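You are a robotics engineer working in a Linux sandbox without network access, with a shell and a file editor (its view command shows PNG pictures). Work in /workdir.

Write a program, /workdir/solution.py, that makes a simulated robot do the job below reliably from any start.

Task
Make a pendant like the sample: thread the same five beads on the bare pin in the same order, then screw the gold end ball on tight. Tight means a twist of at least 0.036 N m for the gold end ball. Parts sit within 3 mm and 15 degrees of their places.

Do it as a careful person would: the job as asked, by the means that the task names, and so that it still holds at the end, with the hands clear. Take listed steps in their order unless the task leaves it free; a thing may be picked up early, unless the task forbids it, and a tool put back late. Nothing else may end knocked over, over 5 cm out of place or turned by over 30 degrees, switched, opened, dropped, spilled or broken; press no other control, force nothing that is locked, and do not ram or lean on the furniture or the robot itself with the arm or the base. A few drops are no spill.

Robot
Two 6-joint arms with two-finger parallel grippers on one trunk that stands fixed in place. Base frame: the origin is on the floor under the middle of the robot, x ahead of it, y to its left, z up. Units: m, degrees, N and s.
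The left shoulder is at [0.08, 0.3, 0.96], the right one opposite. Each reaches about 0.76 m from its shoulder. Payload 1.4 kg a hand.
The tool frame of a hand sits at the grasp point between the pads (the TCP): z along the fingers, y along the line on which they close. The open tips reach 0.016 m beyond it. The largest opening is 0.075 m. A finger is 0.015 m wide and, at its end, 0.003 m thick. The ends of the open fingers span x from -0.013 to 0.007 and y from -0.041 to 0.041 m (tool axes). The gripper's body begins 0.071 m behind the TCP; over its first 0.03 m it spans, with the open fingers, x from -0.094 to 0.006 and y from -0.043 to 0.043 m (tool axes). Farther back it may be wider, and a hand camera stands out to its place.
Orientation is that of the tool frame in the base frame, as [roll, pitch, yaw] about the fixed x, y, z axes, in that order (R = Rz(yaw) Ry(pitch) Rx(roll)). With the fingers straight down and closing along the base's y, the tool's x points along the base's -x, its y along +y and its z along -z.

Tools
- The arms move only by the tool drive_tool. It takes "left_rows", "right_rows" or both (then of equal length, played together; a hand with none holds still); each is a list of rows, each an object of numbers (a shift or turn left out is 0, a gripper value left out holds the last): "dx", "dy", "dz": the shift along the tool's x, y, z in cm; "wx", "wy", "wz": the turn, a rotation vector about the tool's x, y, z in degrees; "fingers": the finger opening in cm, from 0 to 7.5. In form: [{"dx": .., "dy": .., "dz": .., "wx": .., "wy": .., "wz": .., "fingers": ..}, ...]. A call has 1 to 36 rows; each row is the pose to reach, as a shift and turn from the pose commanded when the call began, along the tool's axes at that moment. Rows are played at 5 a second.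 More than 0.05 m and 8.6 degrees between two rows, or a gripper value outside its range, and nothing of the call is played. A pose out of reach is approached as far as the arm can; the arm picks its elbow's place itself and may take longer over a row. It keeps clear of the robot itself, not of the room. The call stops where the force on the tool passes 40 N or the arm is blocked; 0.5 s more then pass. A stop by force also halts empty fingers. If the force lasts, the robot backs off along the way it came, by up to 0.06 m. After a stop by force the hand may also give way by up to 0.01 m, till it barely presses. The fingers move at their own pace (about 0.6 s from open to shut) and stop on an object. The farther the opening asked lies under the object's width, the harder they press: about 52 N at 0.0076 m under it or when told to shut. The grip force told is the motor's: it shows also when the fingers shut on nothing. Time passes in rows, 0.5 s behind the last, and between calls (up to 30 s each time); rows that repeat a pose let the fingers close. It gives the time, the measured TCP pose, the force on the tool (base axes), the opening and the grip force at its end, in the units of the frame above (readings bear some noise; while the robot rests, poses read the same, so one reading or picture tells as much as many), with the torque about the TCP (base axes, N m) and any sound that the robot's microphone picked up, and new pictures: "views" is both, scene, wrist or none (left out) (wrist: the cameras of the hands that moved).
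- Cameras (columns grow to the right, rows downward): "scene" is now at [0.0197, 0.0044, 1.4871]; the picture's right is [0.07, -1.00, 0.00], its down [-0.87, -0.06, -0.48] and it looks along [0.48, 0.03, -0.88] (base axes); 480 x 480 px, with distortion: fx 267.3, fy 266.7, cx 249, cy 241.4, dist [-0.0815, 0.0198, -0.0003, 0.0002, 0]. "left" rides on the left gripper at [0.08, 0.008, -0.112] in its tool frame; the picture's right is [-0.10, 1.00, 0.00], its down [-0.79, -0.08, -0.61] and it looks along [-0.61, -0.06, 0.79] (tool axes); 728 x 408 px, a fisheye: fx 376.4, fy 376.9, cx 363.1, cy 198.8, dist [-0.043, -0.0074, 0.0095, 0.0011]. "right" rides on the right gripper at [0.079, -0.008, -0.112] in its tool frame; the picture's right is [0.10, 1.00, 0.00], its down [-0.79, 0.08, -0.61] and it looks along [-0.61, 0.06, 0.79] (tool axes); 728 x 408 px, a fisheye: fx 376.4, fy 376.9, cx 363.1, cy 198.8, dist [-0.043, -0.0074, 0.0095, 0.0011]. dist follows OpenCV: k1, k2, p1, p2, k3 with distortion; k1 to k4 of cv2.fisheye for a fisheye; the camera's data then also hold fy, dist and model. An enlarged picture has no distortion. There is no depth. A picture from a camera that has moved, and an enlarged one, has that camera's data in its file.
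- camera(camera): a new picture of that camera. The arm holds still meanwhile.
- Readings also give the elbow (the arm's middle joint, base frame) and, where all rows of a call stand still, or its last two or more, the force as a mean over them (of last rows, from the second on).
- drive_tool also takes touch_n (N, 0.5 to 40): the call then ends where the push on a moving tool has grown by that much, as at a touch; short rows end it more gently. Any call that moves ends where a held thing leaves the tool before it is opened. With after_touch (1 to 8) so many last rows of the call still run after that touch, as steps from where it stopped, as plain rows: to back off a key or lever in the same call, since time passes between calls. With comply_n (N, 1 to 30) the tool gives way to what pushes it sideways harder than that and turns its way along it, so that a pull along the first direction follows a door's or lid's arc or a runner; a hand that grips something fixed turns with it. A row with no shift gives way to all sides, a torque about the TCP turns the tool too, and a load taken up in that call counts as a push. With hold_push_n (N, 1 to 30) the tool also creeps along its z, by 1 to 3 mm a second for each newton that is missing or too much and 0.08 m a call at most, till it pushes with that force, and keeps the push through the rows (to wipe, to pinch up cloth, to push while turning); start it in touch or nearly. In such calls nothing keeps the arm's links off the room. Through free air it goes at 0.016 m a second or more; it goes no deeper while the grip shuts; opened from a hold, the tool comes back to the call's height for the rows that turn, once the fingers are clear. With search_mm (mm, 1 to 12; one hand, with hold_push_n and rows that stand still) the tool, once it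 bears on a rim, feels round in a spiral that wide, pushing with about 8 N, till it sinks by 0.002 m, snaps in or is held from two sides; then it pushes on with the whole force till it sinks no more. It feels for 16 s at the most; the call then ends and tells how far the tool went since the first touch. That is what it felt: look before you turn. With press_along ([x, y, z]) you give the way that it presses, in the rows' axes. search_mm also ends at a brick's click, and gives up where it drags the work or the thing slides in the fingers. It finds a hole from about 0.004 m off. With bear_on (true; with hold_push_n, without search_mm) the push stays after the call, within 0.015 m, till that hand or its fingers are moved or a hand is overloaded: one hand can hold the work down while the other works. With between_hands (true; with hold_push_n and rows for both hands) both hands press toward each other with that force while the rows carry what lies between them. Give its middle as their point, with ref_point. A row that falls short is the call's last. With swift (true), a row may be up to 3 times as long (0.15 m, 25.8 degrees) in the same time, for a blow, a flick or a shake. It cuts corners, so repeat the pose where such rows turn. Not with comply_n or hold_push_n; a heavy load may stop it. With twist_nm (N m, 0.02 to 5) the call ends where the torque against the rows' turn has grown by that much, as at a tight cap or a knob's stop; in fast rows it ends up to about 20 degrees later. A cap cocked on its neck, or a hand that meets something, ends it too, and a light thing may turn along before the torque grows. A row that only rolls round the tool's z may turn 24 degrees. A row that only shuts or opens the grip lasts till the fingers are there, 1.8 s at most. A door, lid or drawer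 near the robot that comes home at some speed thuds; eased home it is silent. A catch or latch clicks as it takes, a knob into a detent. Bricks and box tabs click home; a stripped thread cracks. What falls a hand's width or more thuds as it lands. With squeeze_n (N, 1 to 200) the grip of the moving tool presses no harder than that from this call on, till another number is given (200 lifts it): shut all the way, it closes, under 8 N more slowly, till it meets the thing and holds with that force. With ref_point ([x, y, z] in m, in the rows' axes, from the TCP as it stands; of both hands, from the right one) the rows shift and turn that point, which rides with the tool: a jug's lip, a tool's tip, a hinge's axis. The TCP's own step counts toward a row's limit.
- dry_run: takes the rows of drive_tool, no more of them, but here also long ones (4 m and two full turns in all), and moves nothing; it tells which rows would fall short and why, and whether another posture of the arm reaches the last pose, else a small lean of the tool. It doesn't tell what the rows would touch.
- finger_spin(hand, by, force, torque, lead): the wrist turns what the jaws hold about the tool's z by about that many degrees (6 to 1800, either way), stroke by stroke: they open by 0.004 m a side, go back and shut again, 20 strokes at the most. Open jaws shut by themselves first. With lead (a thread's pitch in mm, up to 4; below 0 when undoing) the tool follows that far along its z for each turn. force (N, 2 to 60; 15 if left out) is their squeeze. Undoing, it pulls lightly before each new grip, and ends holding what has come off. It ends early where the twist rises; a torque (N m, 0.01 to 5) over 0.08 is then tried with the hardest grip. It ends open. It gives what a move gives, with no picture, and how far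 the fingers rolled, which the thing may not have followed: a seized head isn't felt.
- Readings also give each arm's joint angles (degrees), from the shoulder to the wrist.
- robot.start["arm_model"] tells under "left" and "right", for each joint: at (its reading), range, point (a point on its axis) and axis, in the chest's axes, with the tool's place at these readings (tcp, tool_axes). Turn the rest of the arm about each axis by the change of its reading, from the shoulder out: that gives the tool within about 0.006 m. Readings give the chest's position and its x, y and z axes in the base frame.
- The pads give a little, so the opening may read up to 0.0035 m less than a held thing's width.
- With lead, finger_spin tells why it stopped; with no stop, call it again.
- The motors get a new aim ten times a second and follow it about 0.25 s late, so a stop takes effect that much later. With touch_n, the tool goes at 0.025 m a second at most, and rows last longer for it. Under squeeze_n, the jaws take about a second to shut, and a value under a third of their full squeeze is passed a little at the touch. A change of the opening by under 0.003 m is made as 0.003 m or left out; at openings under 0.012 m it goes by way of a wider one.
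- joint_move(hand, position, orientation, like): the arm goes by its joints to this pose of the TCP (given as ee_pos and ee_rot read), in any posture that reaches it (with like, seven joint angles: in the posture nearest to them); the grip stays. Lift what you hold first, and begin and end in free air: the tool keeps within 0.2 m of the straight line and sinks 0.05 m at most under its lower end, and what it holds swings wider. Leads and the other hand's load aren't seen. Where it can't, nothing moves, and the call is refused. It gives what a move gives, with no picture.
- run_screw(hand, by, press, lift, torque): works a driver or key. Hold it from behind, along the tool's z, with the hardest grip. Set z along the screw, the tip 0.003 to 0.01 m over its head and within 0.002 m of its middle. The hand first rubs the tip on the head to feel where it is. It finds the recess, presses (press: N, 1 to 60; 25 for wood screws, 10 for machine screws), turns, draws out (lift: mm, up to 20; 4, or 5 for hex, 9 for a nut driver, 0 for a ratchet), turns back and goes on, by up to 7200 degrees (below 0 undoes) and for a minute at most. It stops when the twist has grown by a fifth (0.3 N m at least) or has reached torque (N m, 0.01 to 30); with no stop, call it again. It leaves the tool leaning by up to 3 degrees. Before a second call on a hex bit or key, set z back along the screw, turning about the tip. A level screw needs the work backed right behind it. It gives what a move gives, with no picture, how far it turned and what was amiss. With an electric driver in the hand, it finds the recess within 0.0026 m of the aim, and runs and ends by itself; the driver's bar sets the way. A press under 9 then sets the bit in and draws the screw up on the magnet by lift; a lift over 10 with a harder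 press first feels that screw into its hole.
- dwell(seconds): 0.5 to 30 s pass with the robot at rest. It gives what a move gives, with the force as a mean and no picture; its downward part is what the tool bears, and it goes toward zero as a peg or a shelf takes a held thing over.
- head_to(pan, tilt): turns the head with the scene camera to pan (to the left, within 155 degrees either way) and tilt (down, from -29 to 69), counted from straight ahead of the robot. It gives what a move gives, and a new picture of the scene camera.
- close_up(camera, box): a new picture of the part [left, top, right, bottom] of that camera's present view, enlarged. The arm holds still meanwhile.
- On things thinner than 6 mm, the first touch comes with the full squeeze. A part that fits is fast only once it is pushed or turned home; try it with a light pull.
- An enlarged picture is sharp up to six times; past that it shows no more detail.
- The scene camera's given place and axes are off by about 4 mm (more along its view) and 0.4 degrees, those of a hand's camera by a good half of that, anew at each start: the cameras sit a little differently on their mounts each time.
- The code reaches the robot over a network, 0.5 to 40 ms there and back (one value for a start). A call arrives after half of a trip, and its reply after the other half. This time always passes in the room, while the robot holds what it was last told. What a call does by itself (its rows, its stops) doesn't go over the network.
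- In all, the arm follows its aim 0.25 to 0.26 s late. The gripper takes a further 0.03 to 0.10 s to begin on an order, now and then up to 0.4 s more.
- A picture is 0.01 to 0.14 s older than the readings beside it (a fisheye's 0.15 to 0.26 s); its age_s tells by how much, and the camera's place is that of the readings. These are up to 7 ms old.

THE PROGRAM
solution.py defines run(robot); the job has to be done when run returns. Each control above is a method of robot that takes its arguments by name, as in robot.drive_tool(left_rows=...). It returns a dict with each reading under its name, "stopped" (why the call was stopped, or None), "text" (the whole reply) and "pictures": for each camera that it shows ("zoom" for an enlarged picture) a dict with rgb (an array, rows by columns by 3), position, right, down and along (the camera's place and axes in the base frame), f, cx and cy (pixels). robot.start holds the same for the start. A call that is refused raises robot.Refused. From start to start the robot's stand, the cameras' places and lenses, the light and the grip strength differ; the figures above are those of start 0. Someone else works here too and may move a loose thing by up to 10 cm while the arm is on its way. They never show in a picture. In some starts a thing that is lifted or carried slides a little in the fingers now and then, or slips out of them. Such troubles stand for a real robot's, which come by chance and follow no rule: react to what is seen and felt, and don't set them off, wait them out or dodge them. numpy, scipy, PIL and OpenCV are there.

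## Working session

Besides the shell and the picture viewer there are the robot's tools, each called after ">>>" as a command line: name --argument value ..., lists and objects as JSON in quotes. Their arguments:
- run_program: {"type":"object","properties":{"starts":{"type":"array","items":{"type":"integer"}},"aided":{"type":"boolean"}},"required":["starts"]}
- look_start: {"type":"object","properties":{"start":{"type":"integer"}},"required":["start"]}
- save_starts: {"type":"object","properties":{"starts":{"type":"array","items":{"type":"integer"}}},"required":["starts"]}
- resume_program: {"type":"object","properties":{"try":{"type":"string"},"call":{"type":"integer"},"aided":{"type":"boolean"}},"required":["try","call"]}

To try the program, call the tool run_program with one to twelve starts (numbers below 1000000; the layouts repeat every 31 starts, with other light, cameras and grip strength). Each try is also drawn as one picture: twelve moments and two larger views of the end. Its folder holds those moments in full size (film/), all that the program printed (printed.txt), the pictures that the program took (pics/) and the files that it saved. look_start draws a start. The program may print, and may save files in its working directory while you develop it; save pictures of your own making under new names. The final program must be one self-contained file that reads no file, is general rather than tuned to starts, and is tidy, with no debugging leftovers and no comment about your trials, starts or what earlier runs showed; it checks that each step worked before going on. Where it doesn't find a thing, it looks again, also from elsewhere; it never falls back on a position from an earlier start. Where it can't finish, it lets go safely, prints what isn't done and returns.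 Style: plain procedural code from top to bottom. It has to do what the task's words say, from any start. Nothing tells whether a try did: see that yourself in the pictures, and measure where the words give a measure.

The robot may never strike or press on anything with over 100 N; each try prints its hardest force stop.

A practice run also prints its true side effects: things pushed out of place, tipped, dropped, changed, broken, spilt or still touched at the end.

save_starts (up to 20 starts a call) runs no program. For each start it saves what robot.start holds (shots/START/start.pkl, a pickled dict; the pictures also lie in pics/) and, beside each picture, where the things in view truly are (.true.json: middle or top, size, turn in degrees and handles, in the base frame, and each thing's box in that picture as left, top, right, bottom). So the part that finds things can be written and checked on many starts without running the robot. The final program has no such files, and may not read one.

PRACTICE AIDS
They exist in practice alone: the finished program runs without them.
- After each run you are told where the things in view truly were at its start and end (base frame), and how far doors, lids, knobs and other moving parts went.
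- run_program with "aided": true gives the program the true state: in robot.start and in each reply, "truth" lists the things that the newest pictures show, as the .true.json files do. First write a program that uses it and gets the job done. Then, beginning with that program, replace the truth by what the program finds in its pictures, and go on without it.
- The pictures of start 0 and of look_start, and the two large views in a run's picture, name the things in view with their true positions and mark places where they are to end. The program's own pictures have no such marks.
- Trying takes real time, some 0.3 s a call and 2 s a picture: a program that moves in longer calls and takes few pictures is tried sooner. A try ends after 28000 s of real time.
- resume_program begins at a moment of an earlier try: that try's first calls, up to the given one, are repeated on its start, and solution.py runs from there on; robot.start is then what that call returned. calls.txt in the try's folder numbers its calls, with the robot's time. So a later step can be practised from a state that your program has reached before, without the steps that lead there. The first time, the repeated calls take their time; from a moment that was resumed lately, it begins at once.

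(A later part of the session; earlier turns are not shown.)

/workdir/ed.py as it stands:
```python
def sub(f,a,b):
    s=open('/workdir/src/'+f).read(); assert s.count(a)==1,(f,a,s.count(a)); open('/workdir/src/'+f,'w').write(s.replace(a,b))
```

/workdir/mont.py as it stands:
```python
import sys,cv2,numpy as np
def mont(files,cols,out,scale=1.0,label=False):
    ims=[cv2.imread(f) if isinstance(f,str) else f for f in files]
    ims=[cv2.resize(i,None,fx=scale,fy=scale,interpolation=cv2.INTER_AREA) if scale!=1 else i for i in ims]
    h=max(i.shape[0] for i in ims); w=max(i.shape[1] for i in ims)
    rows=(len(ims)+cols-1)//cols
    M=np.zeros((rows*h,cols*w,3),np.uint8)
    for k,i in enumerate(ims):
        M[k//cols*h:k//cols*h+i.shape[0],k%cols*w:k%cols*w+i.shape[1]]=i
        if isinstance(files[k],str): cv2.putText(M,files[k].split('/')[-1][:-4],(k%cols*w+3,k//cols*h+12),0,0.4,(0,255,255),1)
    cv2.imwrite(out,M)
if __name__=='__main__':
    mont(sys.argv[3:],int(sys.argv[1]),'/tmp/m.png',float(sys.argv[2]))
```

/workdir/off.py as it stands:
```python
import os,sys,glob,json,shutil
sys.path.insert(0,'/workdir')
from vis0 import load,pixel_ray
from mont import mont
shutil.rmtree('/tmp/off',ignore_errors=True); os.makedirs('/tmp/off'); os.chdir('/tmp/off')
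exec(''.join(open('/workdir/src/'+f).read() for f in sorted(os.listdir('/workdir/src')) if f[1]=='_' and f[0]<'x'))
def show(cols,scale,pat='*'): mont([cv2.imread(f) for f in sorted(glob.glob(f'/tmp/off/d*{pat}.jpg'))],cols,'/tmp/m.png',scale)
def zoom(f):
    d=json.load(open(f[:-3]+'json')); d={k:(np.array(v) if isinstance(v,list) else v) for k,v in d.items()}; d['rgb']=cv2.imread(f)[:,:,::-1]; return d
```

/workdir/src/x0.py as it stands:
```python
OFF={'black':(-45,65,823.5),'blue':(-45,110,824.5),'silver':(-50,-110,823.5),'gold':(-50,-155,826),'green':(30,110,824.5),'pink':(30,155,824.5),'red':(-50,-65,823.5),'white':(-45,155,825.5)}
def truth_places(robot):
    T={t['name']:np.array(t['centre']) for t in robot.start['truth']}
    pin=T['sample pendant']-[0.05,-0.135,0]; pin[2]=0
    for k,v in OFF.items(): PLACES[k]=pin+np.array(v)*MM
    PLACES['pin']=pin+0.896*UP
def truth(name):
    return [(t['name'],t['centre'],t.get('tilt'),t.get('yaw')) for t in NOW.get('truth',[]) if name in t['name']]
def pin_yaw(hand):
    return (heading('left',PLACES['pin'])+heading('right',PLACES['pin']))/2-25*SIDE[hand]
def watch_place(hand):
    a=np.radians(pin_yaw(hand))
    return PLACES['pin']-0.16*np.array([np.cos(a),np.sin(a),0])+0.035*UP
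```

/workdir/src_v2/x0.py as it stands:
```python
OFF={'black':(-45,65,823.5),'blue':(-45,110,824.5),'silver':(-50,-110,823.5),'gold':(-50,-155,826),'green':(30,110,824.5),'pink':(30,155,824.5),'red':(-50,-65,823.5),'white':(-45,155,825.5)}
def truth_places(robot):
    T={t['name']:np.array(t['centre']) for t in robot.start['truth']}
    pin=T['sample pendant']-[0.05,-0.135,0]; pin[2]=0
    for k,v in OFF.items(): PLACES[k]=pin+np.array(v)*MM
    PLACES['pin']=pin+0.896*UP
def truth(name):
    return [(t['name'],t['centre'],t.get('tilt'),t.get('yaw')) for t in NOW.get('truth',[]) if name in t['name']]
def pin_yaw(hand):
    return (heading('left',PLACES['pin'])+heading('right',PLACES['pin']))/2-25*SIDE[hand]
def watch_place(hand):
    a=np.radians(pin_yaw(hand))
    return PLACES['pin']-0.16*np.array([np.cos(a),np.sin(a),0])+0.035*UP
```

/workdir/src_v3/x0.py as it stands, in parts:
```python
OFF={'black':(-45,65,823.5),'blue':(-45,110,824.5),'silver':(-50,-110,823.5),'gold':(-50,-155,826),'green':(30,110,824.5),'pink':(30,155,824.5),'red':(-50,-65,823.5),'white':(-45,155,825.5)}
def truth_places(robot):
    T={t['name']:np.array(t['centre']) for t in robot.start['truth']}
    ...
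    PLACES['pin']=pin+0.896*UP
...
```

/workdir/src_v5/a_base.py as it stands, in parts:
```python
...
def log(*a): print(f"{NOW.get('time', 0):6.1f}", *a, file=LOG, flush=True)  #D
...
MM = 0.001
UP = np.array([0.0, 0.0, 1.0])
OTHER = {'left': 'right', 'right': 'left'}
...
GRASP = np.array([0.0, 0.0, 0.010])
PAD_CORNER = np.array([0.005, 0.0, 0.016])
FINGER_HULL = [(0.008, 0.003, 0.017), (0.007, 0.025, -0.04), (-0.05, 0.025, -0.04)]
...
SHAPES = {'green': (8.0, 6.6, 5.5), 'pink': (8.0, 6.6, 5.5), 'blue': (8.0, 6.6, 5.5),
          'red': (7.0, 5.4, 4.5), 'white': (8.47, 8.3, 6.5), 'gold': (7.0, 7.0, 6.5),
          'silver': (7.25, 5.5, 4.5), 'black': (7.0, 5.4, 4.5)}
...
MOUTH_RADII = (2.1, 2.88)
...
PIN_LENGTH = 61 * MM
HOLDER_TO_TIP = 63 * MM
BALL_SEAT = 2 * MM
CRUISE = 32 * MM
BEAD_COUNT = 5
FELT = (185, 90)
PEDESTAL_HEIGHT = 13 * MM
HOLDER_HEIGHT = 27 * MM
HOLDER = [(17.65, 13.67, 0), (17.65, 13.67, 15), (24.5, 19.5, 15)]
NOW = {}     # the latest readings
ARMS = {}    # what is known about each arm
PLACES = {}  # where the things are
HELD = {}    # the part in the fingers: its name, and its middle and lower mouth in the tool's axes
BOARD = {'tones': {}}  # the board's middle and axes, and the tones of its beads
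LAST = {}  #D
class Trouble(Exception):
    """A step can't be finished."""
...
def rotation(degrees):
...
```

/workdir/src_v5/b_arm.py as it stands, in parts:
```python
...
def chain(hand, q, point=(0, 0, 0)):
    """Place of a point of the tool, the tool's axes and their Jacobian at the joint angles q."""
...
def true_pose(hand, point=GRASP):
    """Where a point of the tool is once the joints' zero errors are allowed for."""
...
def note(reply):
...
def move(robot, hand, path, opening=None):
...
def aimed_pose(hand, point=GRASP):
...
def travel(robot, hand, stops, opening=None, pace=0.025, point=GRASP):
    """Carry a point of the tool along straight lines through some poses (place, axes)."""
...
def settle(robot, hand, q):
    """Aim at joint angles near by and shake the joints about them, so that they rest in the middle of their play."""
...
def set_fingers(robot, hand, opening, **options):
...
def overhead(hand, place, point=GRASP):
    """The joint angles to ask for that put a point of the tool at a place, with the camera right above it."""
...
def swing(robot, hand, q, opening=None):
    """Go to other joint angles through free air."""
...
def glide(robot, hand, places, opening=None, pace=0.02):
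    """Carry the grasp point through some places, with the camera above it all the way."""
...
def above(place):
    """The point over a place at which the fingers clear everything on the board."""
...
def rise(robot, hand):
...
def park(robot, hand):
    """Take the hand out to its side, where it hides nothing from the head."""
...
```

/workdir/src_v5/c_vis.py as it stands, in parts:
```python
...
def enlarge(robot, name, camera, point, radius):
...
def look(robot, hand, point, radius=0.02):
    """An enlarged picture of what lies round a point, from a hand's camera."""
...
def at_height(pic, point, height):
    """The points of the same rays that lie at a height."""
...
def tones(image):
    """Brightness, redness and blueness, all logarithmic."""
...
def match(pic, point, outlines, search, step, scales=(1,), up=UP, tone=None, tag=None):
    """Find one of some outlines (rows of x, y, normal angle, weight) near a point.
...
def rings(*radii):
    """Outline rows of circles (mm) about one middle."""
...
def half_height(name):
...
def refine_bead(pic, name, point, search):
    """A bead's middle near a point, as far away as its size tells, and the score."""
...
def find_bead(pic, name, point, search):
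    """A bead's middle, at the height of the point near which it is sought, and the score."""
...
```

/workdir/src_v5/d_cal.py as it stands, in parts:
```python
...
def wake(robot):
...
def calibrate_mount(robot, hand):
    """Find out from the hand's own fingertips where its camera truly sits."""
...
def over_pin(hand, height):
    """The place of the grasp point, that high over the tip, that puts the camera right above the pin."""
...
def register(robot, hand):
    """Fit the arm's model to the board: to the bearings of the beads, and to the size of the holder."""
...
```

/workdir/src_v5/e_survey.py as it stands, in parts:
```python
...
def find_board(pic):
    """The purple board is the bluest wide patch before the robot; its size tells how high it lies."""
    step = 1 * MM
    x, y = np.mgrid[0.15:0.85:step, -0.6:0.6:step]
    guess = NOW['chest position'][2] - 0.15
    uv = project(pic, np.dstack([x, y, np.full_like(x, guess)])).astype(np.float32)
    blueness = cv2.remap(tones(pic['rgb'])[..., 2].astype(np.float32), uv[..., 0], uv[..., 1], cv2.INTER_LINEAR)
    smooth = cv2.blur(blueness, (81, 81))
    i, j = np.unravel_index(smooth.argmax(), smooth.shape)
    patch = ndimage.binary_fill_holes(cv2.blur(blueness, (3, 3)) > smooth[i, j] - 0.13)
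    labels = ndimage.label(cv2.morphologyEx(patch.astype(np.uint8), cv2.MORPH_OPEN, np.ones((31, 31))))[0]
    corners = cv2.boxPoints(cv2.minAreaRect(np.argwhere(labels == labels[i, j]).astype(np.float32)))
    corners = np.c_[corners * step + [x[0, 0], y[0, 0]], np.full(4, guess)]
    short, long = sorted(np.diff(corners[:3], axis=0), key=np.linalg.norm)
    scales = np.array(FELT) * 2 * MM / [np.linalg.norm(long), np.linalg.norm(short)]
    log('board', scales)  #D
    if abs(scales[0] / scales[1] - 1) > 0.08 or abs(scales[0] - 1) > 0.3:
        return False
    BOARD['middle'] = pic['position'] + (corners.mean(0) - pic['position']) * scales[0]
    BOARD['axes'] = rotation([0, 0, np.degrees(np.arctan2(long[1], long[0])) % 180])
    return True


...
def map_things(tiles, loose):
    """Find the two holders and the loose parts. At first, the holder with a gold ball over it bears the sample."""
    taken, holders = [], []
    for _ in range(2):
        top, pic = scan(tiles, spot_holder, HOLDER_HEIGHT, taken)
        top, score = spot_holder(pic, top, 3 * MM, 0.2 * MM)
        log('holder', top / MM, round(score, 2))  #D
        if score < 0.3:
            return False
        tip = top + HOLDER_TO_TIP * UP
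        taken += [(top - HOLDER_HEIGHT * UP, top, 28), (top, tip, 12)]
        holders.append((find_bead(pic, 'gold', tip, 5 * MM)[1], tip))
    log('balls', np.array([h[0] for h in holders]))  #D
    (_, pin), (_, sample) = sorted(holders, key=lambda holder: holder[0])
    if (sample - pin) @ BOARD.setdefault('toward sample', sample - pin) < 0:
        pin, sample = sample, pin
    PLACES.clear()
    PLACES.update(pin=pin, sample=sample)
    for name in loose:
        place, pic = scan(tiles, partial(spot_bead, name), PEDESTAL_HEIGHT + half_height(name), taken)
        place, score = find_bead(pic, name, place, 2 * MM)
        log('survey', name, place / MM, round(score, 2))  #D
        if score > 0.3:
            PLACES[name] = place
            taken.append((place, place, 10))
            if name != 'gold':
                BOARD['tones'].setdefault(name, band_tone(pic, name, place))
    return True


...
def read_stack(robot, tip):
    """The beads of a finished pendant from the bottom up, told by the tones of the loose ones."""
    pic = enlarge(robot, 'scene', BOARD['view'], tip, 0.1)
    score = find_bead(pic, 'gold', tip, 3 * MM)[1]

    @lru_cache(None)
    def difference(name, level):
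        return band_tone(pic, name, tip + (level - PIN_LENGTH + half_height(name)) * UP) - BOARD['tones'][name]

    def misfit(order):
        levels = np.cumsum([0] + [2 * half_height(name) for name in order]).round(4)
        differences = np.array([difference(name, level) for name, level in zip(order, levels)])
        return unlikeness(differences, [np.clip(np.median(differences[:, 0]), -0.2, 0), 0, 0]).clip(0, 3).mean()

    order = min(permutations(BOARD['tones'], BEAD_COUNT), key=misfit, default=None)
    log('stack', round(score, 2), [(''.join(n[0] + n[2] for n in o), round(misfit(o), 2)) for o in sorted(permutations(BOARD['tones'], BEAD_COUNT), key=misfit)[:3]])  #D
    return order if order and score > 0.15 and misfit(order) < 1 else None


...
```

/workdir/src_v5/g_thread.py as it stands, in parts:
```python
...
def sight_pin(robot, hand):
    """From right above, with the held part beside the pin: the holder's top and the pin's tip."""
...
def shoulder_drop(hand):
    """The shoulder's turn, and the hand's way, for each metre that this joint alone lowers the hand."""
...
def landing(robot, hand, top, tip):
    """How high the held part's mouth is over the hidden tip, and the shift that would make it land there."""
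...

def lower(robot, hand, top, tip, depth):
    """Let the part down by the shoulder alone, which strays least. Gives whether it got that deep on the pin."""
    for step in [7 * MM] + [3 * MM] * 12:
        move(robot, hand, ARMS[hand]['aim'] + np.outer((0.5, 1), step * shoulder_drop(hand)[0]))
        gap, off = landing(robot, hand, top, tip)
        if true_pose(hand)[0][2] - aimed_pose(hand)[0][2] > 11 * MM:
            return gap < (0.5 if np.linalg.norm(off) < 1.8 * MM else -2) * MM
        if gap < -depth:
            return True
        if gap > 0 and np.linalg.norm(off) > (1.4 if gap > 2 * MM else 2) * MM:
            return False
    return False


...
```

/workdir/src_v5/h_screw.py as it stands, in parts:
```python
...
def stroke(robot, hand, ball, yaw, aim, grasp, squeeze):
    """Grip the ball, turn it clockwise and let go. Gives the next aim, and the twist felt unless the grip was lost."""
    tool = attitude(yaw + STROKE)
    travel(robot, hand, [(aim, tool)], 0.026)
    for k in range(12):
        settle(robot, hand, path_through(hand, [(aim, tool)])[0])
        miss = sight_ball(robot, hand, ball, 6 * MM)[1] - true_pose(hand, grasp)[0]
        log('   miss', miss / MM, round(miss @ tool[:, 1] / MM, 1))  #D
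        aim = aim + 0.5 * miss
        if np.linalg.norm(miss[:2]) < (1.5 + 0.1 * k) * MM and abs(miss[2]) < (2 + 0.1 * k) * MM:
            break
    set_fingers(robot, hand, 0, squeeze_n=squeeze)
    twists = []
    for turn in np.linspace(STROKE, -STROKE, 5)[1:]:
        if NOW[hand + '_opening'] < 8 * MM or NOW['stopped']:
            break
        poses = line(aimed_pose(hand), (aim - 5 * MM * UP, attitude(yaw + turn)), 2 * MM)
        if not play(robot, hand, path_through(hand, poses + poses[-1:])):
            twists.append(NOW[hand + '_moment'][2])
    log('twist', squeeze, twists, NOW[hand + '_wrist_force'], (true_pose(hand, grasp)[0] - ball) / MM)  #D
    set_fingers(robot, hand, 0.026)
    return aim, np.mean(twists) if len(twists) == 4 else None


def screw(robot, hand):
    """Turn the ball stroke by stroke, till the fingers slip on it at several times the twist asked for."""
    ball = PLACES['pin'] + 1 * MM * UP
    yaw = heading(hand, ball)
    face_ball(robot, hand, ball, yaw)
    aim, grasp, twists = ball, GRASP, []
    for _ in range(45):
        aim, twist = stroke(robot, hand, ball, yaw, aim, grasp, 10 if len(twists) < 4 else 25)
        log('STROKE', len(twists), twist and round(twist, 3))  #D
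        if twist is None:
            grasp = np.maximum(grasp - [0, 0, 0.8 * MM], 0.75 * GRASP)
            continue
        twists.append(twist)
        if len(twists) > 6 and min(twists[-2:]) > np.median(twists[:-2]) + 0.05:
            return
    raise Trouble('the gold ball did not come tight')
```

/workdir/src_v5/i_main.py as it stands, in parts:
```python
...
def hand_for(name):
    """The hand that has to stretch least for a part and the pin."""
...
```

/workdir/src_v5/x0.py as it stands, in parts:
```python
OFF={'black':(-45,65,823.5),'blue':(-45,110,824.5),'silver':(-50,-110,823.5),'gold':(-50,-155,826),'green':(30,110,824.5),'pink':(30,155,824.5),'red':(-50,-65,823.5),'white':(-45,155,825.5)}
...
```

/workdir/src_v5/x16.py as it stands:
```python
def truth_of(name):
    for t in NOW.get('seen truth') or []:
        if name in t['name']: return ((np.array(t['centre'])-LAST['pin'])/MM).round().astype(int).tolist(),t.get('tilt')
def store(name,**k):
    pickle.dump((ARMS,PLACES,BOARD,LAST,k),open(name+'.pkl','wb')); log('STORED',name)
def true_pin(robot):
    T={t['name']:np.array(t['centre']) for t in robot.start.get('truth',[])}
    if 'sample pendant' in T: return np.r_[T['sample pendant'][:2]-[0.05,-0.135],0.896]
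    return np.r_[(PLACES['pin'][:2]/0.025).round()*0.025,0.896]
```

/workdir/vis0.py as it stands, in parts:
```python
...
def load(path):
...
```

```bash
cd /workdir
cat > t_clear.py <<'EOF'
exec(open('/workdir/off.py').read())
class R: pass
r=R(); r.start=pickle.load(open('/workdir/shots/0/start.pkl','rb')); wake(r)
exec(open('/workdir/src/x0.py').read())
BOARD['axes']=rotation([0,0,90])
def clearance(hand, place):
    origin, tool, _ = chain(hand, overhead(hand, place) + ARMS[hand]['zero'])
    gaps=[]
    for tip in (PLACES['pin'], PLACES['sample']):
        stack=np.linspace(tip, tip-HOLDER_TO_TIP*UP, 8)
        hold=tip-HOLDER_TO_TIP*UP+np.array([(i*a,j*b,-c) for a,b,c in HOLDER for i in (-1,0,1) for j in (-1,0,1)])*MM@BOARD['axes'].T
        for pts,rad in ((stack,9),(hold,0)):
            x,y,z=((pts-origin)@tool/MM).T
            gaps.append(np.max([z-16,x-6,-94-x,(z-20-x)/1.41,np.abs(y)-np.minimum(43,24-0.4*z)],0).min()-rad)
    return min(gaps)
for xy in ((425,0),(475,50),(425,50),(425,-150),(475,-100),(425,-50),(375,-50),(525,0),(475,0)):
    PLACES['pin']=pin=np.r_[xy,896]*MM; PLACES['sample']=pin+[.05,-.135,0]; out=[]
    for n in ('green','silver','white','pink','black','gold','blue','red'):
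        PLACES[n]=b=np.r_[xy,0]*MM+np.array(OFF[n])*MM; h=hand_for(n)
        out.append(f'{n[:3]} {h[0]}{clearance(h,b):.0f}/{clearance(OTHER[h],b):.0f}')
    print(xy,out)
PLACES['pin']=pin=np.array([.425,0,.896]); PLACES['sample']=pin+[.05,-.135,0]
for dx in range(60,-81,-20):
    print(f'{dx:4d}',' '.join(''.join(h[0] if clearance(h,pin+np.array([dx,dy,-80])*MM)>2 else '.' for h in OTHER) for dy in range(160,-161,-20)))
EOF
python3 t_clear.py
```

```text
(425, 0) ['gre l25/62', 'sil r61/62', 'whi l106/108', 'pin l47/103', 'bla l30/25', 'gol r49/64', 'blu l67/62', 'red r32/25']
(475, 50) ['gre l16/39', 'sil l57/60', 'whi l93/90', 'pin l31/63', 'bla l27/24', 'gol r50/62', 'blu l65/63', 'red l27/32']
(425, 50) ['gre l16/56', 'sil l60/62', 'whi l99/108', 'pin l37/81', 'bla l29/26', 'gol r54/63', 'blu l67/62', 'red l24/31']
(425, -150) ['gre r61/41', 'sil r47/56', 'whi r103/109', 'pin r105/76', 'bla r25/28', 'gol r50/74', 'blu r66/65', 'red r30/26']
(475, -100) ['gre r61/29', 'sil r50/60', 'whi r101/109', 'pin r105/60', 'bla r25/30', 'gol r46/73', 'blu r65/66', 'red r29/25']
(425, -50) ['gre l29/62', 'sil r58/63', 'whi l109/107', 'pin l59/106', 'bla r23/30', 'gol r52/63', 'blu r63/66', 'red r33/27']
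(375, -50) ['gre l36/61', 'sil r61/64', 'whi l109/109', 'pin l68/105', 'bla r26/28', 'gol r49/59', 'blu r62/65', 'red r32/29']
(525, 0) ['gre l15/38', 'sil r56/58', 'whi l96/90', 'pin l36/63', 'bla l27/24', 'gol r53/65', 'blu l66/65', 'red r31/28']
(475, 0) ['gre l19/58', 'sil r58/58', 'whi l101/105', 'pin l39/85', 'bla l29/23', 'gol r50/63', 'blu l67/64', 'red r33/25']
  60 lr lr lr lr .r .r .r .. .. .. l. l. .. .. .. .. ..
  40 lr lr lr lr lr .r .. .. .. .. .. l. lr .. .. .. ..
  20 lr lr lr lr lr .r .. .. .. .. .. l. lr lr l. .. lr
   0 lr lr lr lr lr .r .. .. .. .. .. l. lr lr lr lr lr
 -20 lr lr lr lr lr lr .. .. .. .. .. lr lr lr lr lr lr
 -40 lr lr lr lr lr lr lr lr lr lr lr lr lr lr lr lr lr
 -60 lr lr lr lr lr lr lr lr lr lr lr lr lr lr lr lr lr
 -80 lr lr lr lr lr lr lr lr lr lr lr lr lr lr lr lr lr
```

```bash
cd /workdir && grep -E " board" runs/038_start257/dbg.txt; grep -h " board" runs/03[6-9]*/dbg.txt | awk '{gsub(/[\[\]]/,""); r=$3/$4; if (r>1.03||r<0.97) print}'; ls runs/038_start257/pics | head -12 | tr '\n' ' '; python3 mont.py 3 0.85 $(ls runs/038_start257/pics/*.png | sed -n '6,11p')
```

```text
  18.5 board [1.01 1.  ]
  18.5 board [0.31 0.26]
  20.2 board [1.01 1.01]
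  20.2 board [1.01 1.01]
 731.2 board [1.01 1.  ]
 731.2 board [0.31 0.26]
 732.8 board [1.01 1.01]
 732.8 board [1.01 1.01]
  19.1 board 0.31 0.26
  18.8 board 0.31 0.26
 737.4 board 0.31 0.26
  18.7 board 0.31 0.26
 766.4 board 0.31 0.26
  18.5 board 0.31 0.26
 776.2 board 0.31 0.26
  18.5 board 0.31 0.26
 731.2 board 0.31 0.26
  18.5 board 0.31 0.26
 326.6 board 0.31 0.26
  18.7 board 0.31 0.26
 331.7 board 0.31 0.26
000_left.json 000_left.png 000_right.json 000_right.png 000_scene.json 000_scene.png 002_zoom.json 002_zoom.png 006_zoom.json 006_zoom.png 009_scene.json 009_scene.png 
```

View /tmp/m.png

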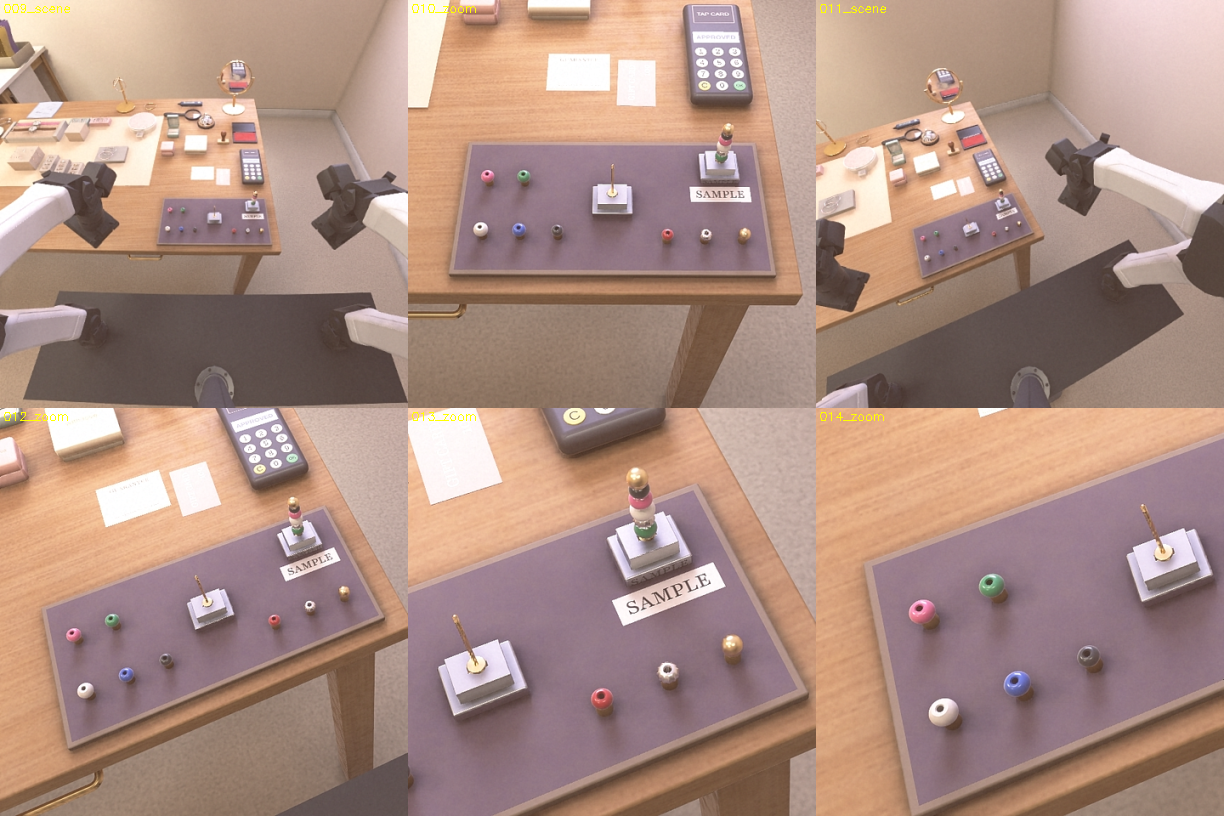

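```bash
cd /workdir && cat > src/f_pick.py <<'EOF'


# ---------------------------------------------------------------- picking

def patience(k):
    """The share of a miss to correct at the k-th try: each rest scatters, so the misses are averaged."""
    return max(0.35, 1 / (1 + 0.6 * k))


def clearance(hand, place):
    """How far the open hand, gripping at a place, stays from the holders and what stands in them."""
    origin, tool, _ = chain(hand, overhead(hand, place) + ARMS[hand]['zero'])
    plates = np.array([(i * a, j * b, -c) for a, b, c in HOLDER for i in (-1, 0, 1) for j in (-1, 0, 1)])
    gaps = []
    for tip in (PLACES['pin'], PLACES['sample']):
        top = tip - HOLDER_TO_TIP * UP
        for points, radius in ((np.linspace(top, tip, 8), 9), (top + plates @ BOARD['axes'].T * MM, 0)):
            x, y, z = ((points - origin) @ tool / MM).T
            faces = [z - 16, x - 6, -94 - x, (z - 20 - x) / np.sqrt(2), np.abs(y) - np.minimum(43, 24 - 0.4 * z)]
            gaps.append(np.max(faces, 0).min() - radius)
    return min(gaps) * MM


def approach(robot, hand, name):
    """Look down on a loose part from close by. Gives its middle."""
    if name not in PLACES:
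        raise Trouble(f'the {name} part is nowhere on the board')
    place = PLACES[name]
    glide(robot, hand, [above(aimed_pose(hand)[0]), above(place)], 0.03)
    if clearance(hand, place + 0.035 * UP) > 0:
        glide(robot, hand, [place + 0.035 * UP])
    pic = look(robot, hand, place, 0.034)
    seen, score = find_bead(pic, name, place - 0.4 * STAND_HEIGHT * UP, 20 * MM)
    log('first', name, round(score, 2), 'vs map', (seen - place)[:2] / MM, truth_of(name))  #D
    if score < 0.3:
        raise Trouble(f'the {name} part is not where it was')
    if clearance(hand, seen) < 0:
        raise Trouble(f'the {name} part lies too close to a holder')
    return refine_bead(pic, name, seen, 1 * MM)[0]


def pick(robot, hand, name):
    """Take a part from its stand or from the felt, as near its middle as may be, so that it stays upright."""
    part, heights = approach(robot, hand, name), []
    aim = part + 0.01 * UP
    glide(robot, hand, [aim], pace=8 * MM)
    for k in range(-1, 25):
        settle(robot, hand, overhead(hand, aim))
        pic = look(robot, hand, part)
        seen, score = refine_bead(pic, name, part, 6 * MM)
        if score < 0.3:
            raise Trouble(f'the {name} part is not where it was')
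        heights.append(seen[2])
        part = at_height(pic, seen, np.mean(heights))
        on_felt = part[2] < PLACES[name][2] - 0.65 * STAND_HEIGHT
        place, tool = true_pose(hand)
        miss = part + on_felt * (FINGER_REACH - half_height(name)) * UP - place
        log('pick', name, 'miss', miss / MM, round(miss @ tool[:, 1] / MM, 2), 'score', round(score, 2), 'size', round((seen - PLACES[name])[2] / MM, 1))  #D
        slack = ((0.4 if name == 'gold' else 0.6) + 0.03 * k) * MM
        centred = abs(miss @ tool[:, 1]) < slack and np.linalg.norm(miss[:2]) < 3 * slack
        if centred and abs(miss[2]) < (1.5 * MM if on_felt else 2 * MM) + slack:
            break
        aim = aim + miss * patience(max(k, 0))
    else:
        raise Trouble(f'the fingers did not settle round the {name} part')
    if set_fingers(robot, hand, 0, squeeze_n=10) < EMPTY:
        set_fingers(robot, hand, 0.03)
        raise Trouble(f'the fingers missed the {name} part')
    place, tool = true_pose(hand)
    rest = part if on_felt else part - [0.022, 0, STAND_HEIGHT]
    HELD.update(name=name, hand=hand, rest=rest - PLACES['pin'], middle=GRASP + tool.T @ (part - place))
    log('  gripped', HELD['middle'] / MM, truth_of(name))  #D
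    del PLACES[name]
    glide(robot, hand, [aimed_pose(hand)[0] + 0.02 * UP], pace=4 * MM)


def put_down(robot, hand):
    """Set the held part on the felt, by the place that it came from."""
    rest = PLACES['pin'] + HELD['rest'] + (FINGER_REACH - half_height(HELD['name'])) * UP
    glide(robot, hand, [above(aimed_pose(hand)[0]), above(rest), rest + 0.015 * UP])
    glide(robot, hand, [rest], pace=3 * MM)
    settle(robot, hand, ARMS[hand]['aim'])
    set_fingers(robot, hand, 0.026)
    HELD.clear()


def watch_part(hand, pic):
    """Note where the held part sits in the fingers. If it has shifted, its upper mouth tells its tilt."""
    name = HELD['name']
    if NOW[hand + '_opening'] < EMPTY:
        raise Trouble(f'the {name} part is not in the fingers')
    place, tool = true_pose(hand, HELD['middle'])
    seen, score = refine_bead(pic, name, place, 5 * MM)
    middle = seen if abs(seen[2] - place[2]) > 4 * MM else at_height(pic, seen, place[2])
    LAST['score'], LAST['size'] = round(score, 2), (seen - place)[2] / MM  #D
    HELD['middle'] = HELD['middle'] + tool.T @ (middle - place)
    if np.linalg.norm(HELD['middle'] - HELD.get('checked at', 0)) > 0.8 * MM:
        top, clear = middle + half_height(name) * UP, 1
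        if name != 'gold':
            seen, clear = match(pic, top, [rings(*MOUTH_RADII)], 2.5 * MM, 0.06 * MM, tag='mouth')
            top = at_height(pic, seen, top[2])
            log('     mouth', round(clear, 2), 'tilt', np.degrees((top - middle)[:2] / half_height(name)))  #D
        HELD.update({'axis': tool.T @ (top - middle), 'checked at': HELD['middle'], 'askew': clear < 0.33})
    HELD['mouth'] = HELD['middle'] - HELD['axis']
EOF
cat > /tmp/e4.py <<'EOF'
import sys; sys.path.insert(0,'/workdir')
from ed import sub
sub('a_base.py',"PEDESTAL_HEIGHT = 13 * MM\n","STAND_TOP = 13 * MM\nSTAND_HEIGHT = 10.5 * MM\n")
sub('a_base.py',"PAD_CORNER =","FINGER_REACH = 7.5 * MM\nEMPTY = 8 * MM\nPAD_CORNER =")
sub('e_survey.py',"PEDESTAL_HEIGHT + half","STAND_TOP + half")
sub('e_survey.py',"    blueness = cv2.remap(tones(pic['rgb'])[..., 2].astype(np.float32), uv[..., 0], uv[..., 1], cv2.INTER_LINEAR)",
"    blueness = tones(pic['rgb'])[..., 2].astype(np.float32)\n    blueness = cv2.remap(blueness, uv[..., 0], uv[..., 1], cv2.INTER_LINEAR, borderValue=-1)")
s=open('/workdir/src/e_survey.py').read()
i=s.index("    order = min(permutations")
s=s[:i]+'''    ranked = sorted(permutations(BOARD['tones'], BEAD_COUNT), key=misfit)
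    log('stack', round(score, 2), [(''.join(n[0] + n[2] for n in o), round(misfit(o), 2)) for o in ranked[:3]])  #D
    if ranked and score > 0.15 and misfit(ranked[0]) < min(1.3, misfit(ranked[1]) - 0.05):
        return list(ranked[0])
    return None


def survey(robot, loose=(), wanted=(), first=0):
    """Look over the board with the head's camera, from other angles too while a wanted part is not seen."""
    for hand in OTHER:
        park(robot, hand)
    mapped = False
    for pan, tilt in HEAD_VIEWS[first:] + HEAD_VIEWS[:first]:
        wide = BOARD['view'] = note(robot.head_to(pan=pan, tilt=tilt))['pictures']['scene']
        if not (find_board(wide) and find_board(enlarge(robot, 'scene', wide, BOARD['middle'], 0.25))):
            continue
        half = BOARD['axes'][:, 0] * FELT[0] * MM / 2
        tiles = [enlarge(robot, 'scene', wide, BOARD['middle'] + side * half + 0.02 * UP, 0.135) for side in (-1, 1)]
        mapped = map_things(tiles, loose) or mapped
        if mapped and set(wanted) <= set(PLACES):
            break
    if not mapped:
        raise Trouble('the board with its two holders was not found')
'''
open('/workdir/src/e_survey.py','w').write(s)
sub('a_base.py',"BEAD_COUNT = 5\n","BEAD_COUNT = 5\nHEAD_VIEWS = [(0, 56), (-25, 56), (25, 56), (0, 42)]\n")

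s=open('/workdir/src/g_thread.py').read()
i=s.index("def lower")
s=s[:i]+'''def lower(robot, hand, top, tip):
    """Let the part down by the shoulder alone, which strays least: a bead till it is well on, the ball till it sits.

    Gives whether it got there. A ball that is stopped right over the pin sits on it, and would carry it off.
    """
    ball = HELD['name'] == 'gold'
    for step in [7 * MM] + [3 * MM] * 12:
        move(robot, hand, ARMS[hand]['aim'] + np.outer((0.5, 1), step * shoulder_drop(hand)[0]))
        gap, off = landing(robot, hand, top, tip)
        stray = np.linalg.norm(off)
        if true_pose(hand)[0][2] - aimed_pose(hand)[0][2] > 11 * MM:
            return gap < ((0.5 if stray < 1.8 * MM else -2) if ball else -5) * MM
        if gap < -half_height(HELD['name']) - (6 if ball else 3.5) * MM:
            return True
        if gap > 0 and stray > (1.4 if gap > 2 * MM else 2) * MM:
            return False
    return False


def align(robot, hand, top, tip):
    """Bring the held part to rest over the tip. Gives whether that worked."""
    aim = tip + 0.011 * UP
    for k in range(20):
        settle(robot, hand, overhead(hand, aim, HELD['mouth']))
        gap, off = landing(robot, hand, top, tip)
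        if gap < 12 * MM and np.linalg.norm(off) < (0.7 + 0.03 * k) * MM:
            return not HELD['askew']
        aim = aim + patience(k) * np.r_[off, 8.5 * MM - gap]
    return False


def thread(robot, hand):
    """Set the held part on the pin and let it go. One that won't go on is put down, to be gripped anew."""
    name = HELD['name']
    for _ in range(6):
        top, tip = sight_pin(robot, hand)
        if HELD['askew']:
            break
        if align(robot, hand, top, tip) and lower(robot, hand, top, tip):
            set_fingers(robot, hand, 0.028)
            HELD.clear()
            rise(robot, hand)
            return
        log('FAILED attempt')  #D
    put_down(robot, hand)
    raise Trouble(f'the {name} part did not go on the pin')


def on_pin(robot, hand, name, level):
    """Whether a part sits on the pin, with its middle that high over the tip."""
    expected = PLACES['pin'] + level * UP
    seen, score = find_bead(look(robot, hand, expected, 0.026), name, expected, 14 * MM)
    log('RESULT', name, truth_of(name), round(score, 2), (seen - expected)[:2] / MM)  #D
    return score > 0.3
'''
open('/workdir/src/g_thread.py','w').write(s)
sub('h_screw.py',"< 8 * MM or NOW","< EMPTY or NOW")
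sub('h_screw.py',"def screw(robot, hand):","def screw(robot, hand, twists):")
sub('h_screw.py',"    aim, grasp, twists = ball, GRASP, []\n    for _ in range(45):","    aim, grasp = ball, GRASP\n    for _ in range(45 - len(twists)):")
EOF
python3 /tmp/e4.py; cat > src/i_main.py <<'EOF'


# ---------------------------------------------------------------- the job

def prepare(robot):
    wake(robot)
    for hand in OTHER:
        place, tool = true_pose(hand)
        travel(robot, hand, [(place + 0.09 * UP, tool)], 0.034)
        calibrated = calibrate_mount(robot, hand)
        park(robot, hand)
        if not (calibrated or calibrate_mount(robot, hand)):
            raise Trouble(f'the {hand} camera does not show its fingertips')


def read_sample(robot):
    for first in range(len(HEAD_VIEWS)):
        survey(robot, SHAPES, SHAPES, first)
        order = read_stack(robot, PLACES['sample'])
        if order:
            return order
    raise Trouble('the beads of the sample could not be told')


def hand_for(name):
    """The hand that has room by a part and has to stretch least for it and for the pin."""
    def ease(hand):
        elbows = [overhead(hand, above(PLACES.get(thing, PLACES['pin'])))[2] for thing in ('pin', name)]
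        cramped = name in PLACES and clearance(hand, PLACES[name] - STAND_HEIGHT * UP) < 0
        return min(elbows) + 0.2 * max(elbows) - 60 * cramped
    return max(OTHER, key=ease)


def bring(robot, hand):
    """Bring a hand over the board, with the other out of its way."""
    park(robot, OTHER[hand])
    arm = ARMS[hand]
    if arm['parked']:
        arm['parked'] = False
        if arm['sightings']:
            swing(robot, hand, overhead(hand, over_pin(hand, 0.05)))
        else:
            register(robot, hand)


def register_hands(robot, parts):
    """Fit each hand that is needed to the board, while all the parts are still there to be seen."""
    for _ in range(3):
        try:
            for hand in reversed(dict.fromkeys(map(hand_for, parts))):
                bring(robot, hand)
            return
        except Trouble as trouble:
            print(f'{trouble}; looking again')
            survey(robot, SHAPES, parts)
    raise Trouble('the hands did not find the board')


def add_part(robot, name, threaded):
    """Put a part on the pin over those that are threaded; the ball is screwed tight too.

    After a mishap the board is looked over anew, and the work goes on from where the part is then.
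    """
    level = BALL_SEAT if name == 'gold' else 2 * sum(map(half_height, threaded)) + half_height(name) - PIN_LENGTH
    twists = []
    for attempt in range(6):
        try:
            if attempt or name not in PLACES:
                loose = [part for part in SHAPES if part not in threaded + [HELD.get('name')]]
                survey(robot, loose, [] if HELD else [name])
            hand = HELD['hand'] if HELD else hand_for(name)
            log('HAND', name, hand)  #D
            bring(robot, hand)
            if HELD or not (attempt and on_pin(robot, hand, name, level)):
                if not HELD:
                    pick(robot, hand, name)
                thread(robot, hand)
                if not on_pin(robot, hand, name, level):
                    raise Trouble(f'the {name} part did not stay on the pin')
            if name == 'gold':
                store('placed', hand=hand)  #D
                screw(robot, hand, twists)
            return
        except Trouble as trouble:
            print(f'{trouble}; looking again')
            log('TROUBLE', trouble)  #D
            if HELD and NOW[HELD['hand'] + '_opening'] < EMPTY:
                HELD.clear()
    raise Trouble(f'the {name} part could not be put in its place')


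def check_pendant(robot, order):
    for first in range(len(HEAD_VIEWS)):
        survey(robot, first=first)
        if read_stack(robot, PLACES['pin']) == order:
            return
    raise Trouble('the pendant does not look like the sample')


def let_go(robot):
    """Set a held part down, and take the hands away."""
    for hand in OTHER:
        try:
            if HELD.get('hand') == hand:
                bring(robot, hand)
                put_down(robot, hand)
            set_fingers(robot, hand, 0.03)
            park(robot, hand)
        except (Trouble, robot.Refused) as trouble:
            print(f'the {hand} hand could not be taken away: {trouble}')


def run(robot):
    order, threaded = None, []
    try:
        prepare(robot)
        order = read_sample(robot)
        LAST['pin'] = true_pin(robot); log('map error', (PLACES['pin'] - LAST['pin']) / MM)  #D
        register_hands(robot, order + ['gold'])
        for name in order + ['gold']:
            add_part(robot, name, threaded)
            threaded.append(name)
        check_pendant(robot, order)
        print('Done:', ', '.join(order), 'and the gold ball, screwed tight.')
    except (Trouble, robot.Refused) as trouble:
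        let_go(robot)
        missing = [name for name in (order or ['the beads']) + ['gold'] if name not in threaded]
        print(f'Not done: {trouble}. Not in place: {", ".join(missing) or "nothing that is known"}.')
EOF
cat > src/x18.py <<'EOF'
_thread=thread; DROPPED=set()
def thread(robot,hand):
    name=HELD['name']
    if name not in DROPPED:
        DROPPED.add(name); k=len(DROPPED)+LAST.setdefault('k',int(abs(robot.start['left_ee_pos'][0])*1e4)%3)
        if name=='gold' or k%3==0:
            log('INJECT put_down',name); put_down(robot,hand); raise Trouble('injected')
        o=HELD['rest']*[1,1,0]+[0.022,0,0]; o=o*(1-0.028/np.linalg.norm(o))+[0.012*(o[0]<0),0,0]
        rise(robot,hand); glide(robot,hand,[above(PLACES['pin']+o)]); log('INJECT drop',name)
        set_fingers(robot,hand,0.03); set_fingers(robot,hand,0.0)
    _thread(robot,hand)
EOF
./mk.sh x16.py x18.py
```

```text
(no output)
```

>>> run_program --starts '[0,3,7]' --aided true

```text
start 0: the program ran to its end; ended at 469 s after 233 calls; force stops 0; side effects: none; picture: runs/040_start0/film.png
truly, at the start (base frame, m): green glass bead middle [0.455, 0.11, 0.824], turned -90.0 degrees; fluted silver bead middle [0.375, -0.11, 0.823], turned -90.0 degrees; white pearl bead middle [0.38, 0.155, 0.825], turned -90.0 degrees; pink glass bead middle [0.455, 0.155, 0.824], turned -90.0 degrees; black glass bead middle [0.38, 0.065, 0.823], turned -90.0 degrees; gold end ball middle [0.375, -0.155, 0.826], turned -90.0 degrees; sample pendant middle [0.475, -0.135, 0.861], turned -90.0 degrees; blue glass bead middle [0.38, 0.11, 0.824], turned -90.0 degrees; packing drawer middle [0.503, 0.25, 0.699], slid to 0.0 (shut 0.0, open 0.28); red glass bead middle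 [0.375, -0.065, 0.823], turned -90.0 degrees; terminal enter key middle [0.601, -0.174, 0.827], slid to -0.0 (shut 0.0, open 0.002); terminal zero key middle [0.601, -0.15, 0.827], slid to -0.0 (shut 0.0, open 0.002); terminal nine key middle [0.622, -0.174, 0.827], slid to -0.0 (shut 0.0, open 0.002); terminal clear key middle [0.601, -0.126, 0.827], slid to -0.0 (shut 0.0, open 0.002); terminal eight key middle [0.622, -0.15, 0.827], slid to -0.0 (shut 0.0, open 0.002); terminal six key middle [0.643, -0.174, 0.827], slid to -0.0 (shut 0.0, open 0.002)
truly, at the end (base frame, m): green glass bead middle [0.425, -0.001, 0.841], turned -95.0 degrees; fluted silver bead middle [0.484, -0.036, 0.813], turned -96.0 degrees; white pearl bead middle [0.38, 0.155, 0.825], turned -90.0 degrees; pink glass bead middle [0.455, 0.155, 0.824], turned -90.0 degrees; black glass bead middle [0.38, 0.065, 0.823], turned -90.0 degrees; gold end ball middle [0.375, -0.155, 0.826], turned -90.0 degrees; sample pendant middle [0.475, -0.135, 0.861], turned -90.0 degrees; blue glass bead middle [0.358, 0.121, 0.814], turned -151.0 degrees; red glass bead middle [0.374, -0.066, 0.823], turned -90.0 degrees; packing drawer middle [0.503, 0.25, 0.699], slid to 0.0 (shut 0.0, open 0.28); terminal enter key middle [0.601, -0.174, 0.827], slid to -0.0 (shut 0.0, open 0.002); terminal zero key middle [0.601, -0.15, 0.827], slid to -0.0 (shut 0.0, open 0.002); terminal nine key middle [0.622, -0.174, 0.827], slid to -0.0 (shut 0.0, open 0.002); terminal clear key middle [0.601, -0.126, 0.827], slid to -0.0 (shut 0.0, open 0.002); terminal eight key middle [0.622, -0.15, 0.827], slid to -0.0 (shut 0.0, open 0.002); terminal six key middle [0.643, -0.174, 0.827], slid to -0.0 (shut 0.0, open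 0.002)
truly, parts that move: packing drawer slides from 0 (shut) to 280 (open) mm: 0 at the start, 0 to 0 on the way, 0 at the end; terminal enter key slides from 0 (shut) to 2 (open) mm: -0 at the start, -0 to -0 on the way, -0 at the end; terminal zero key slides from 0 (shut) to 2 (open) mm: -0 at the start, -0 to -0 on the way, -0 at the end; terminal nine key slides from 0 (shut) to 2 (open) mm: -0 at the start, -0 to -0 on the way, -0 at the end; terminal clear key slides from 0 (shut) to 2 (open) mm: -0 at the start, -0 to -0 on the way, -0 at the end; terminal eight key slides from 0 (shut) to 2 (open) mm: -0 at the start, -0 to -0 on the way, -0 at the end; terminal six key slides from 0 (shut) to 2 (open) mm: -0 at the start, -0 to -0 on the way, -0 at the end; terminal seven key slides from 0 (shut) to 2 (open) mm: -0 at the start, -0 to -0 on the way, -0 at the end
injected; looking again
the fingers did not settle round the green part; looking again
the silver part is not in the fingers; looking again
the silver part is not where it was; looking again
the silver part lies too close to a holder; looking again
the silver part lies too close to a holder; looking again
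the silver part lies too close to a holder; looking again
the silver part lies too close to a holder; looking again
Not done: the silver part could not be put in its place. Not in place: silver, white, pink, black, gold.

start 3: the program ran to its end; ended at 1702 s after 986 calls; force stops 0; side effects: none; picture: runs/040_start3/film.png
truly, at the start (base frame, m): green glass bead middle [0.455, -0.04, 0.824], turned -90.0 degrees; fluted silver bead middle [0.375, -0.26, 0.823], turned -90.0 degrees; white pearl bead middle [0.38, 0.005, 0.825], turned -90.0 degrees; pink glass bead middle [0.455, 0.005, 0.824], turned -90.0 degrees; black glass bead middle [0.38, -0.085, 0.823], turned -90.0 degrees; gold end ball middle [0.375, -0.305, 0.826], turned -90.0 degrees; sample pendant middle [0.475, -0.285, 0.861], turned -90.0 degrees; red glass bead middle [0.375, -0.215, 0.823], turned -90.0 degrees; bare pendant pin middle [0.425, -0.15, 0.857], turned -90.0 degrees; bead board middle [0.425, -0.15, 0.816], turned -90.0 degrees; terminal zero key middle [0.601, -0.3, 0.827], slid to -0.0 (shut 0.0, open 0.002); terminal enter key middle [0.601, -0.324, 0.827], slid to -0.0 (shut 0.0, open 0.002); terminal clear key middle [0.601, -0.276, 0.827], slid to -0.0 (shut 0.0, open 0.002); terminal eight key middle [0.622, -0.3, 0.827], slid to -0.0 (shut 0.0, open 0.002); terminal nine key middle [0.622, -0.324, 0.827], slid to -0.0 (shut 0.0, open 0.002); terminal seven key middle [0.622, -0.276, 0.827], slid to -0.0 (shut 0.0, open 0.002)
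truly, at the end (base frame, m): green glass bead middle [0.425, -0.152, 0.841], turned -51.0 degrees; fluted silver bead middle [0.425, -0.152, 0.851], turned -51.0 degrees; white pearl bead middle [0.425, -0.152, 0.862], turned -144.0 degrees; pink glass bead middle [0.425, -0.152, 0.874], turned -67.0 degrees; black glass bead middle [0.425, -0.152, 0.884], turned -64.0 degrees; gold end ball middle [0.355, -0.306, 0.816], turned -88.0 degrees; sample pendant middle [0.476, -0.286, 0.861], turned -90.0 degrees; red glass bead middle [0.375, -0.218, 0.823], turned -89.0 degrees; bare pendant pin middle [0.424, -0.152, 0.857], turned -90.0 degrees; bead board middle [0.425, -0.152, 0.816], turned -90.0 degrees; terminal enter key middle [0.601, -0.324, 0.827], slid to -0.0 (shut 0.0, open 0.002); terminal zero key middle [0.601, -0.3, 0.827], slid to -0.0 (shut 0.0, open 0.002); terminal clear key middle [0.601, -0.276, 0.827], slid to -0.0 (shut 0.0, open 0.002); terminal nine key middle [0.622, -0.324, 0.827], slid to -0.0 (shut 0.0, open 0.002); terminal eight key middle [0.622, -0.3, 0.827], slid to -0.0 (shut 0.0, open 0.002); blue glass bead middle [0.373, -0.068, 0.814], turned 86.0 degrees
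truly, parts that move: terminal zero key slides from 0 (shut) to 2 (open) mm: -0 at the start, -0 to -0 on the way, -0 at the end; terminal enter key slides from 0 (shut) to 2 (open) mm: -0 at the start, -0 to -0 on the way, -0 at the end; terminal clear key slides from 0 (shut) to 2 (open) mm: -0 at the start, -0 to -0 on the way, -0 at the end; terminal eight key slides from 0 (shut) to 2 (open) mm: -0 at the start, -0 to -0 on the way, -0 at the end; terminal nine key slides from 0 (shut) to 2 (open) mm: -0 at the start, -0 to -0 on the way, -0 at the end; terminal seven key slides from 0 (shut) to 2 (open) mm: -0 at the start, -0 to -0 on the way, -0 at the end; packing drawer slides from 0 (shut) to 280 (open) mm: 0 at the start, 0 to 0 on the way, 0 at the end; pink ring box lid turns from 0 (shut) to 100 (open) degrees: -0 at the start, -0 to -0 on the way, -0 at the end
injected; looking again
the green part is not where it was; looking again
the silver part is not in the fingers; looking again
the white part is not in the fingers; looking again
the fingers did not settle round the white part; looking again
injected; looking again
the black part is not where it was; looking again
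the black part is not in the fingers; looking again
injected; looking again
the gold ball did not come tight; looking again
the gold ball did not come tight; looking again
the gold ball did not come tight; looking again
the gold ball did not come tight; looking again
the gold ball did not come tight; looking again
Not done: the gold part could not be put in its place. Not in place: gold.

start 7: the program ran to its end; ended at 1403 s after 805 calls; force stops 0; side effects: none; picture: runs/040_start7/film.png
truly, at the start (base frame, m): green glass bead middle [0.555, 0.11, 0.824], turned -90.0 degrees; fluted silver bead middle [0.475, -0.11, 0.823], turned -90.0 degrees; white pearl bead middle [0.48, 0.155, 0.825], turned -90.0 degrees; pink glass bead middle [0.555, 0.155, 0.824], turned -90.0 degrees; black glass bead middle [0.48, 0.065, 0.823], turned -90.0 degrees; gold end ball middle [0.475, -0.155, 0.826], turned -90.0 degrees; blue glass bead middle [0.48, 0.11, 0.824], turned -90.0 degrees; sample pendant middle [0.575, -0.135, 0.861], turned -90.0 degrees; red glass bead middle [0.475, -0.065, 0.823], turned -90.0 degrees; packing drawer middle [0.603, 0.25, 0.699], slid to 0.0 (shut 0.0, open 0.28); bare pendant pin middle [0.525, 0.0, 0.857], turned -90.0 degrees; bead board middle [0.525, 0.0, 0.816], turned -90.0 degrees; terminal enter key middle [0.701, -0.174, 0.827], slid to -0.0 (shut 0.0, open 0.002); terminal zero key middle [0.701, -0.15, 0.827], slid to -0.0 (shut 0.0, open 0.002); terminal clear key middle [0.701, -0.126, 0.827], slid to -0.0 (shut 0.0, open 0.002); terminal eight key middle [0.722, -0.15, 0.827], slid to -0.0 (shut 0.0, open 0.002)
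truly, at the end (base frame, m): green glass bead middle [0.526, -0.001, 0.841], turned -92.0 degrees; fluted silver bead middle [0.526, -0.001, 0.851], turned -95.0 degrees; white pearl bead middle [0.526, -0.001, 0.862], turned -102.0 degrees; pink glass bead middle [0.526, -0.001, 0.874], turned -113.0 degrees; black glass bead middle [0.505, 0.044, 0.813], turned -89.0 degrees; gold end ball middle [0.526, -0.001, 0.896], turned -85.0 degrees; blue glass bead middle [0.482, 0.11, 0.824], turned -91.0 degrees; red glass bead middle [0.468, -0.083, 0.813], turned 13.0 degrees; sample pendant middle [0.576, -0.136, 0.861], turned -90.0 degrees; packing drawer middle [0.603, 0.25, 0.699], slid to 0.0 (shut 0.0, open 0.28); bare pendant pin middle [0.526, -0.001, 0.857], turned -92.0 degrees; bead board middle [0.526, -0.001, 0.816], turned -90.0 degrees; terminal enter key middle [0.701, -0.174, 0.827], slid to -0.0 (shut 0.0, open 0.002)
truly, parts that move: packing drawer slides from 0 (shut) to 280 (open) mm: 0 at the start, 0 to 0 on the way, 0 at the end; terminal enter key slides from 0 (shut) to 2 (open) mm: -0 at the start, -0 to -0 on the way, -0 at the end; terminal zero key slides from 0 (shut) to 2 (open) mm: -0 at the start, -0 to -0 on the way, -0 at the end; terminal clear key slides from 0 (shut) to 2 (open) mm: -0 at the start, -0 to -0 on the way, -0 at the end; terminal eight key slides from 0 (shut) to 2 (open) mm: -0 at the start, -0 to -0 on the way, -0 at the end; terminal six key slides from 0 (shut) to 2 (open) mm: -0 at the start, -0 to -0 on the way, -0 at the end; terminal seven key slides from 0 (shut) to 2 (open) mm: -0 at the start, -0 to -0 on the way, -0 at the end; pink ring box lid turns from 0 (shut) to 100 (open) degrees: -0 at the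 start, -0 to -0 on the way, -0 at the end
the green part is not in the fingers; looking again
the silver part is not in the fingers; looking again
the silver part did not go on the pin; looking again
injected; looking again
the pink part is not in the fingers; looking again
the fingers did not settle round the pink part; looking again
the black part is not in the fingers; looking again
injected; looking again
Not done: the pendant does not look like the sample. Not in place: nothing that is known.
```

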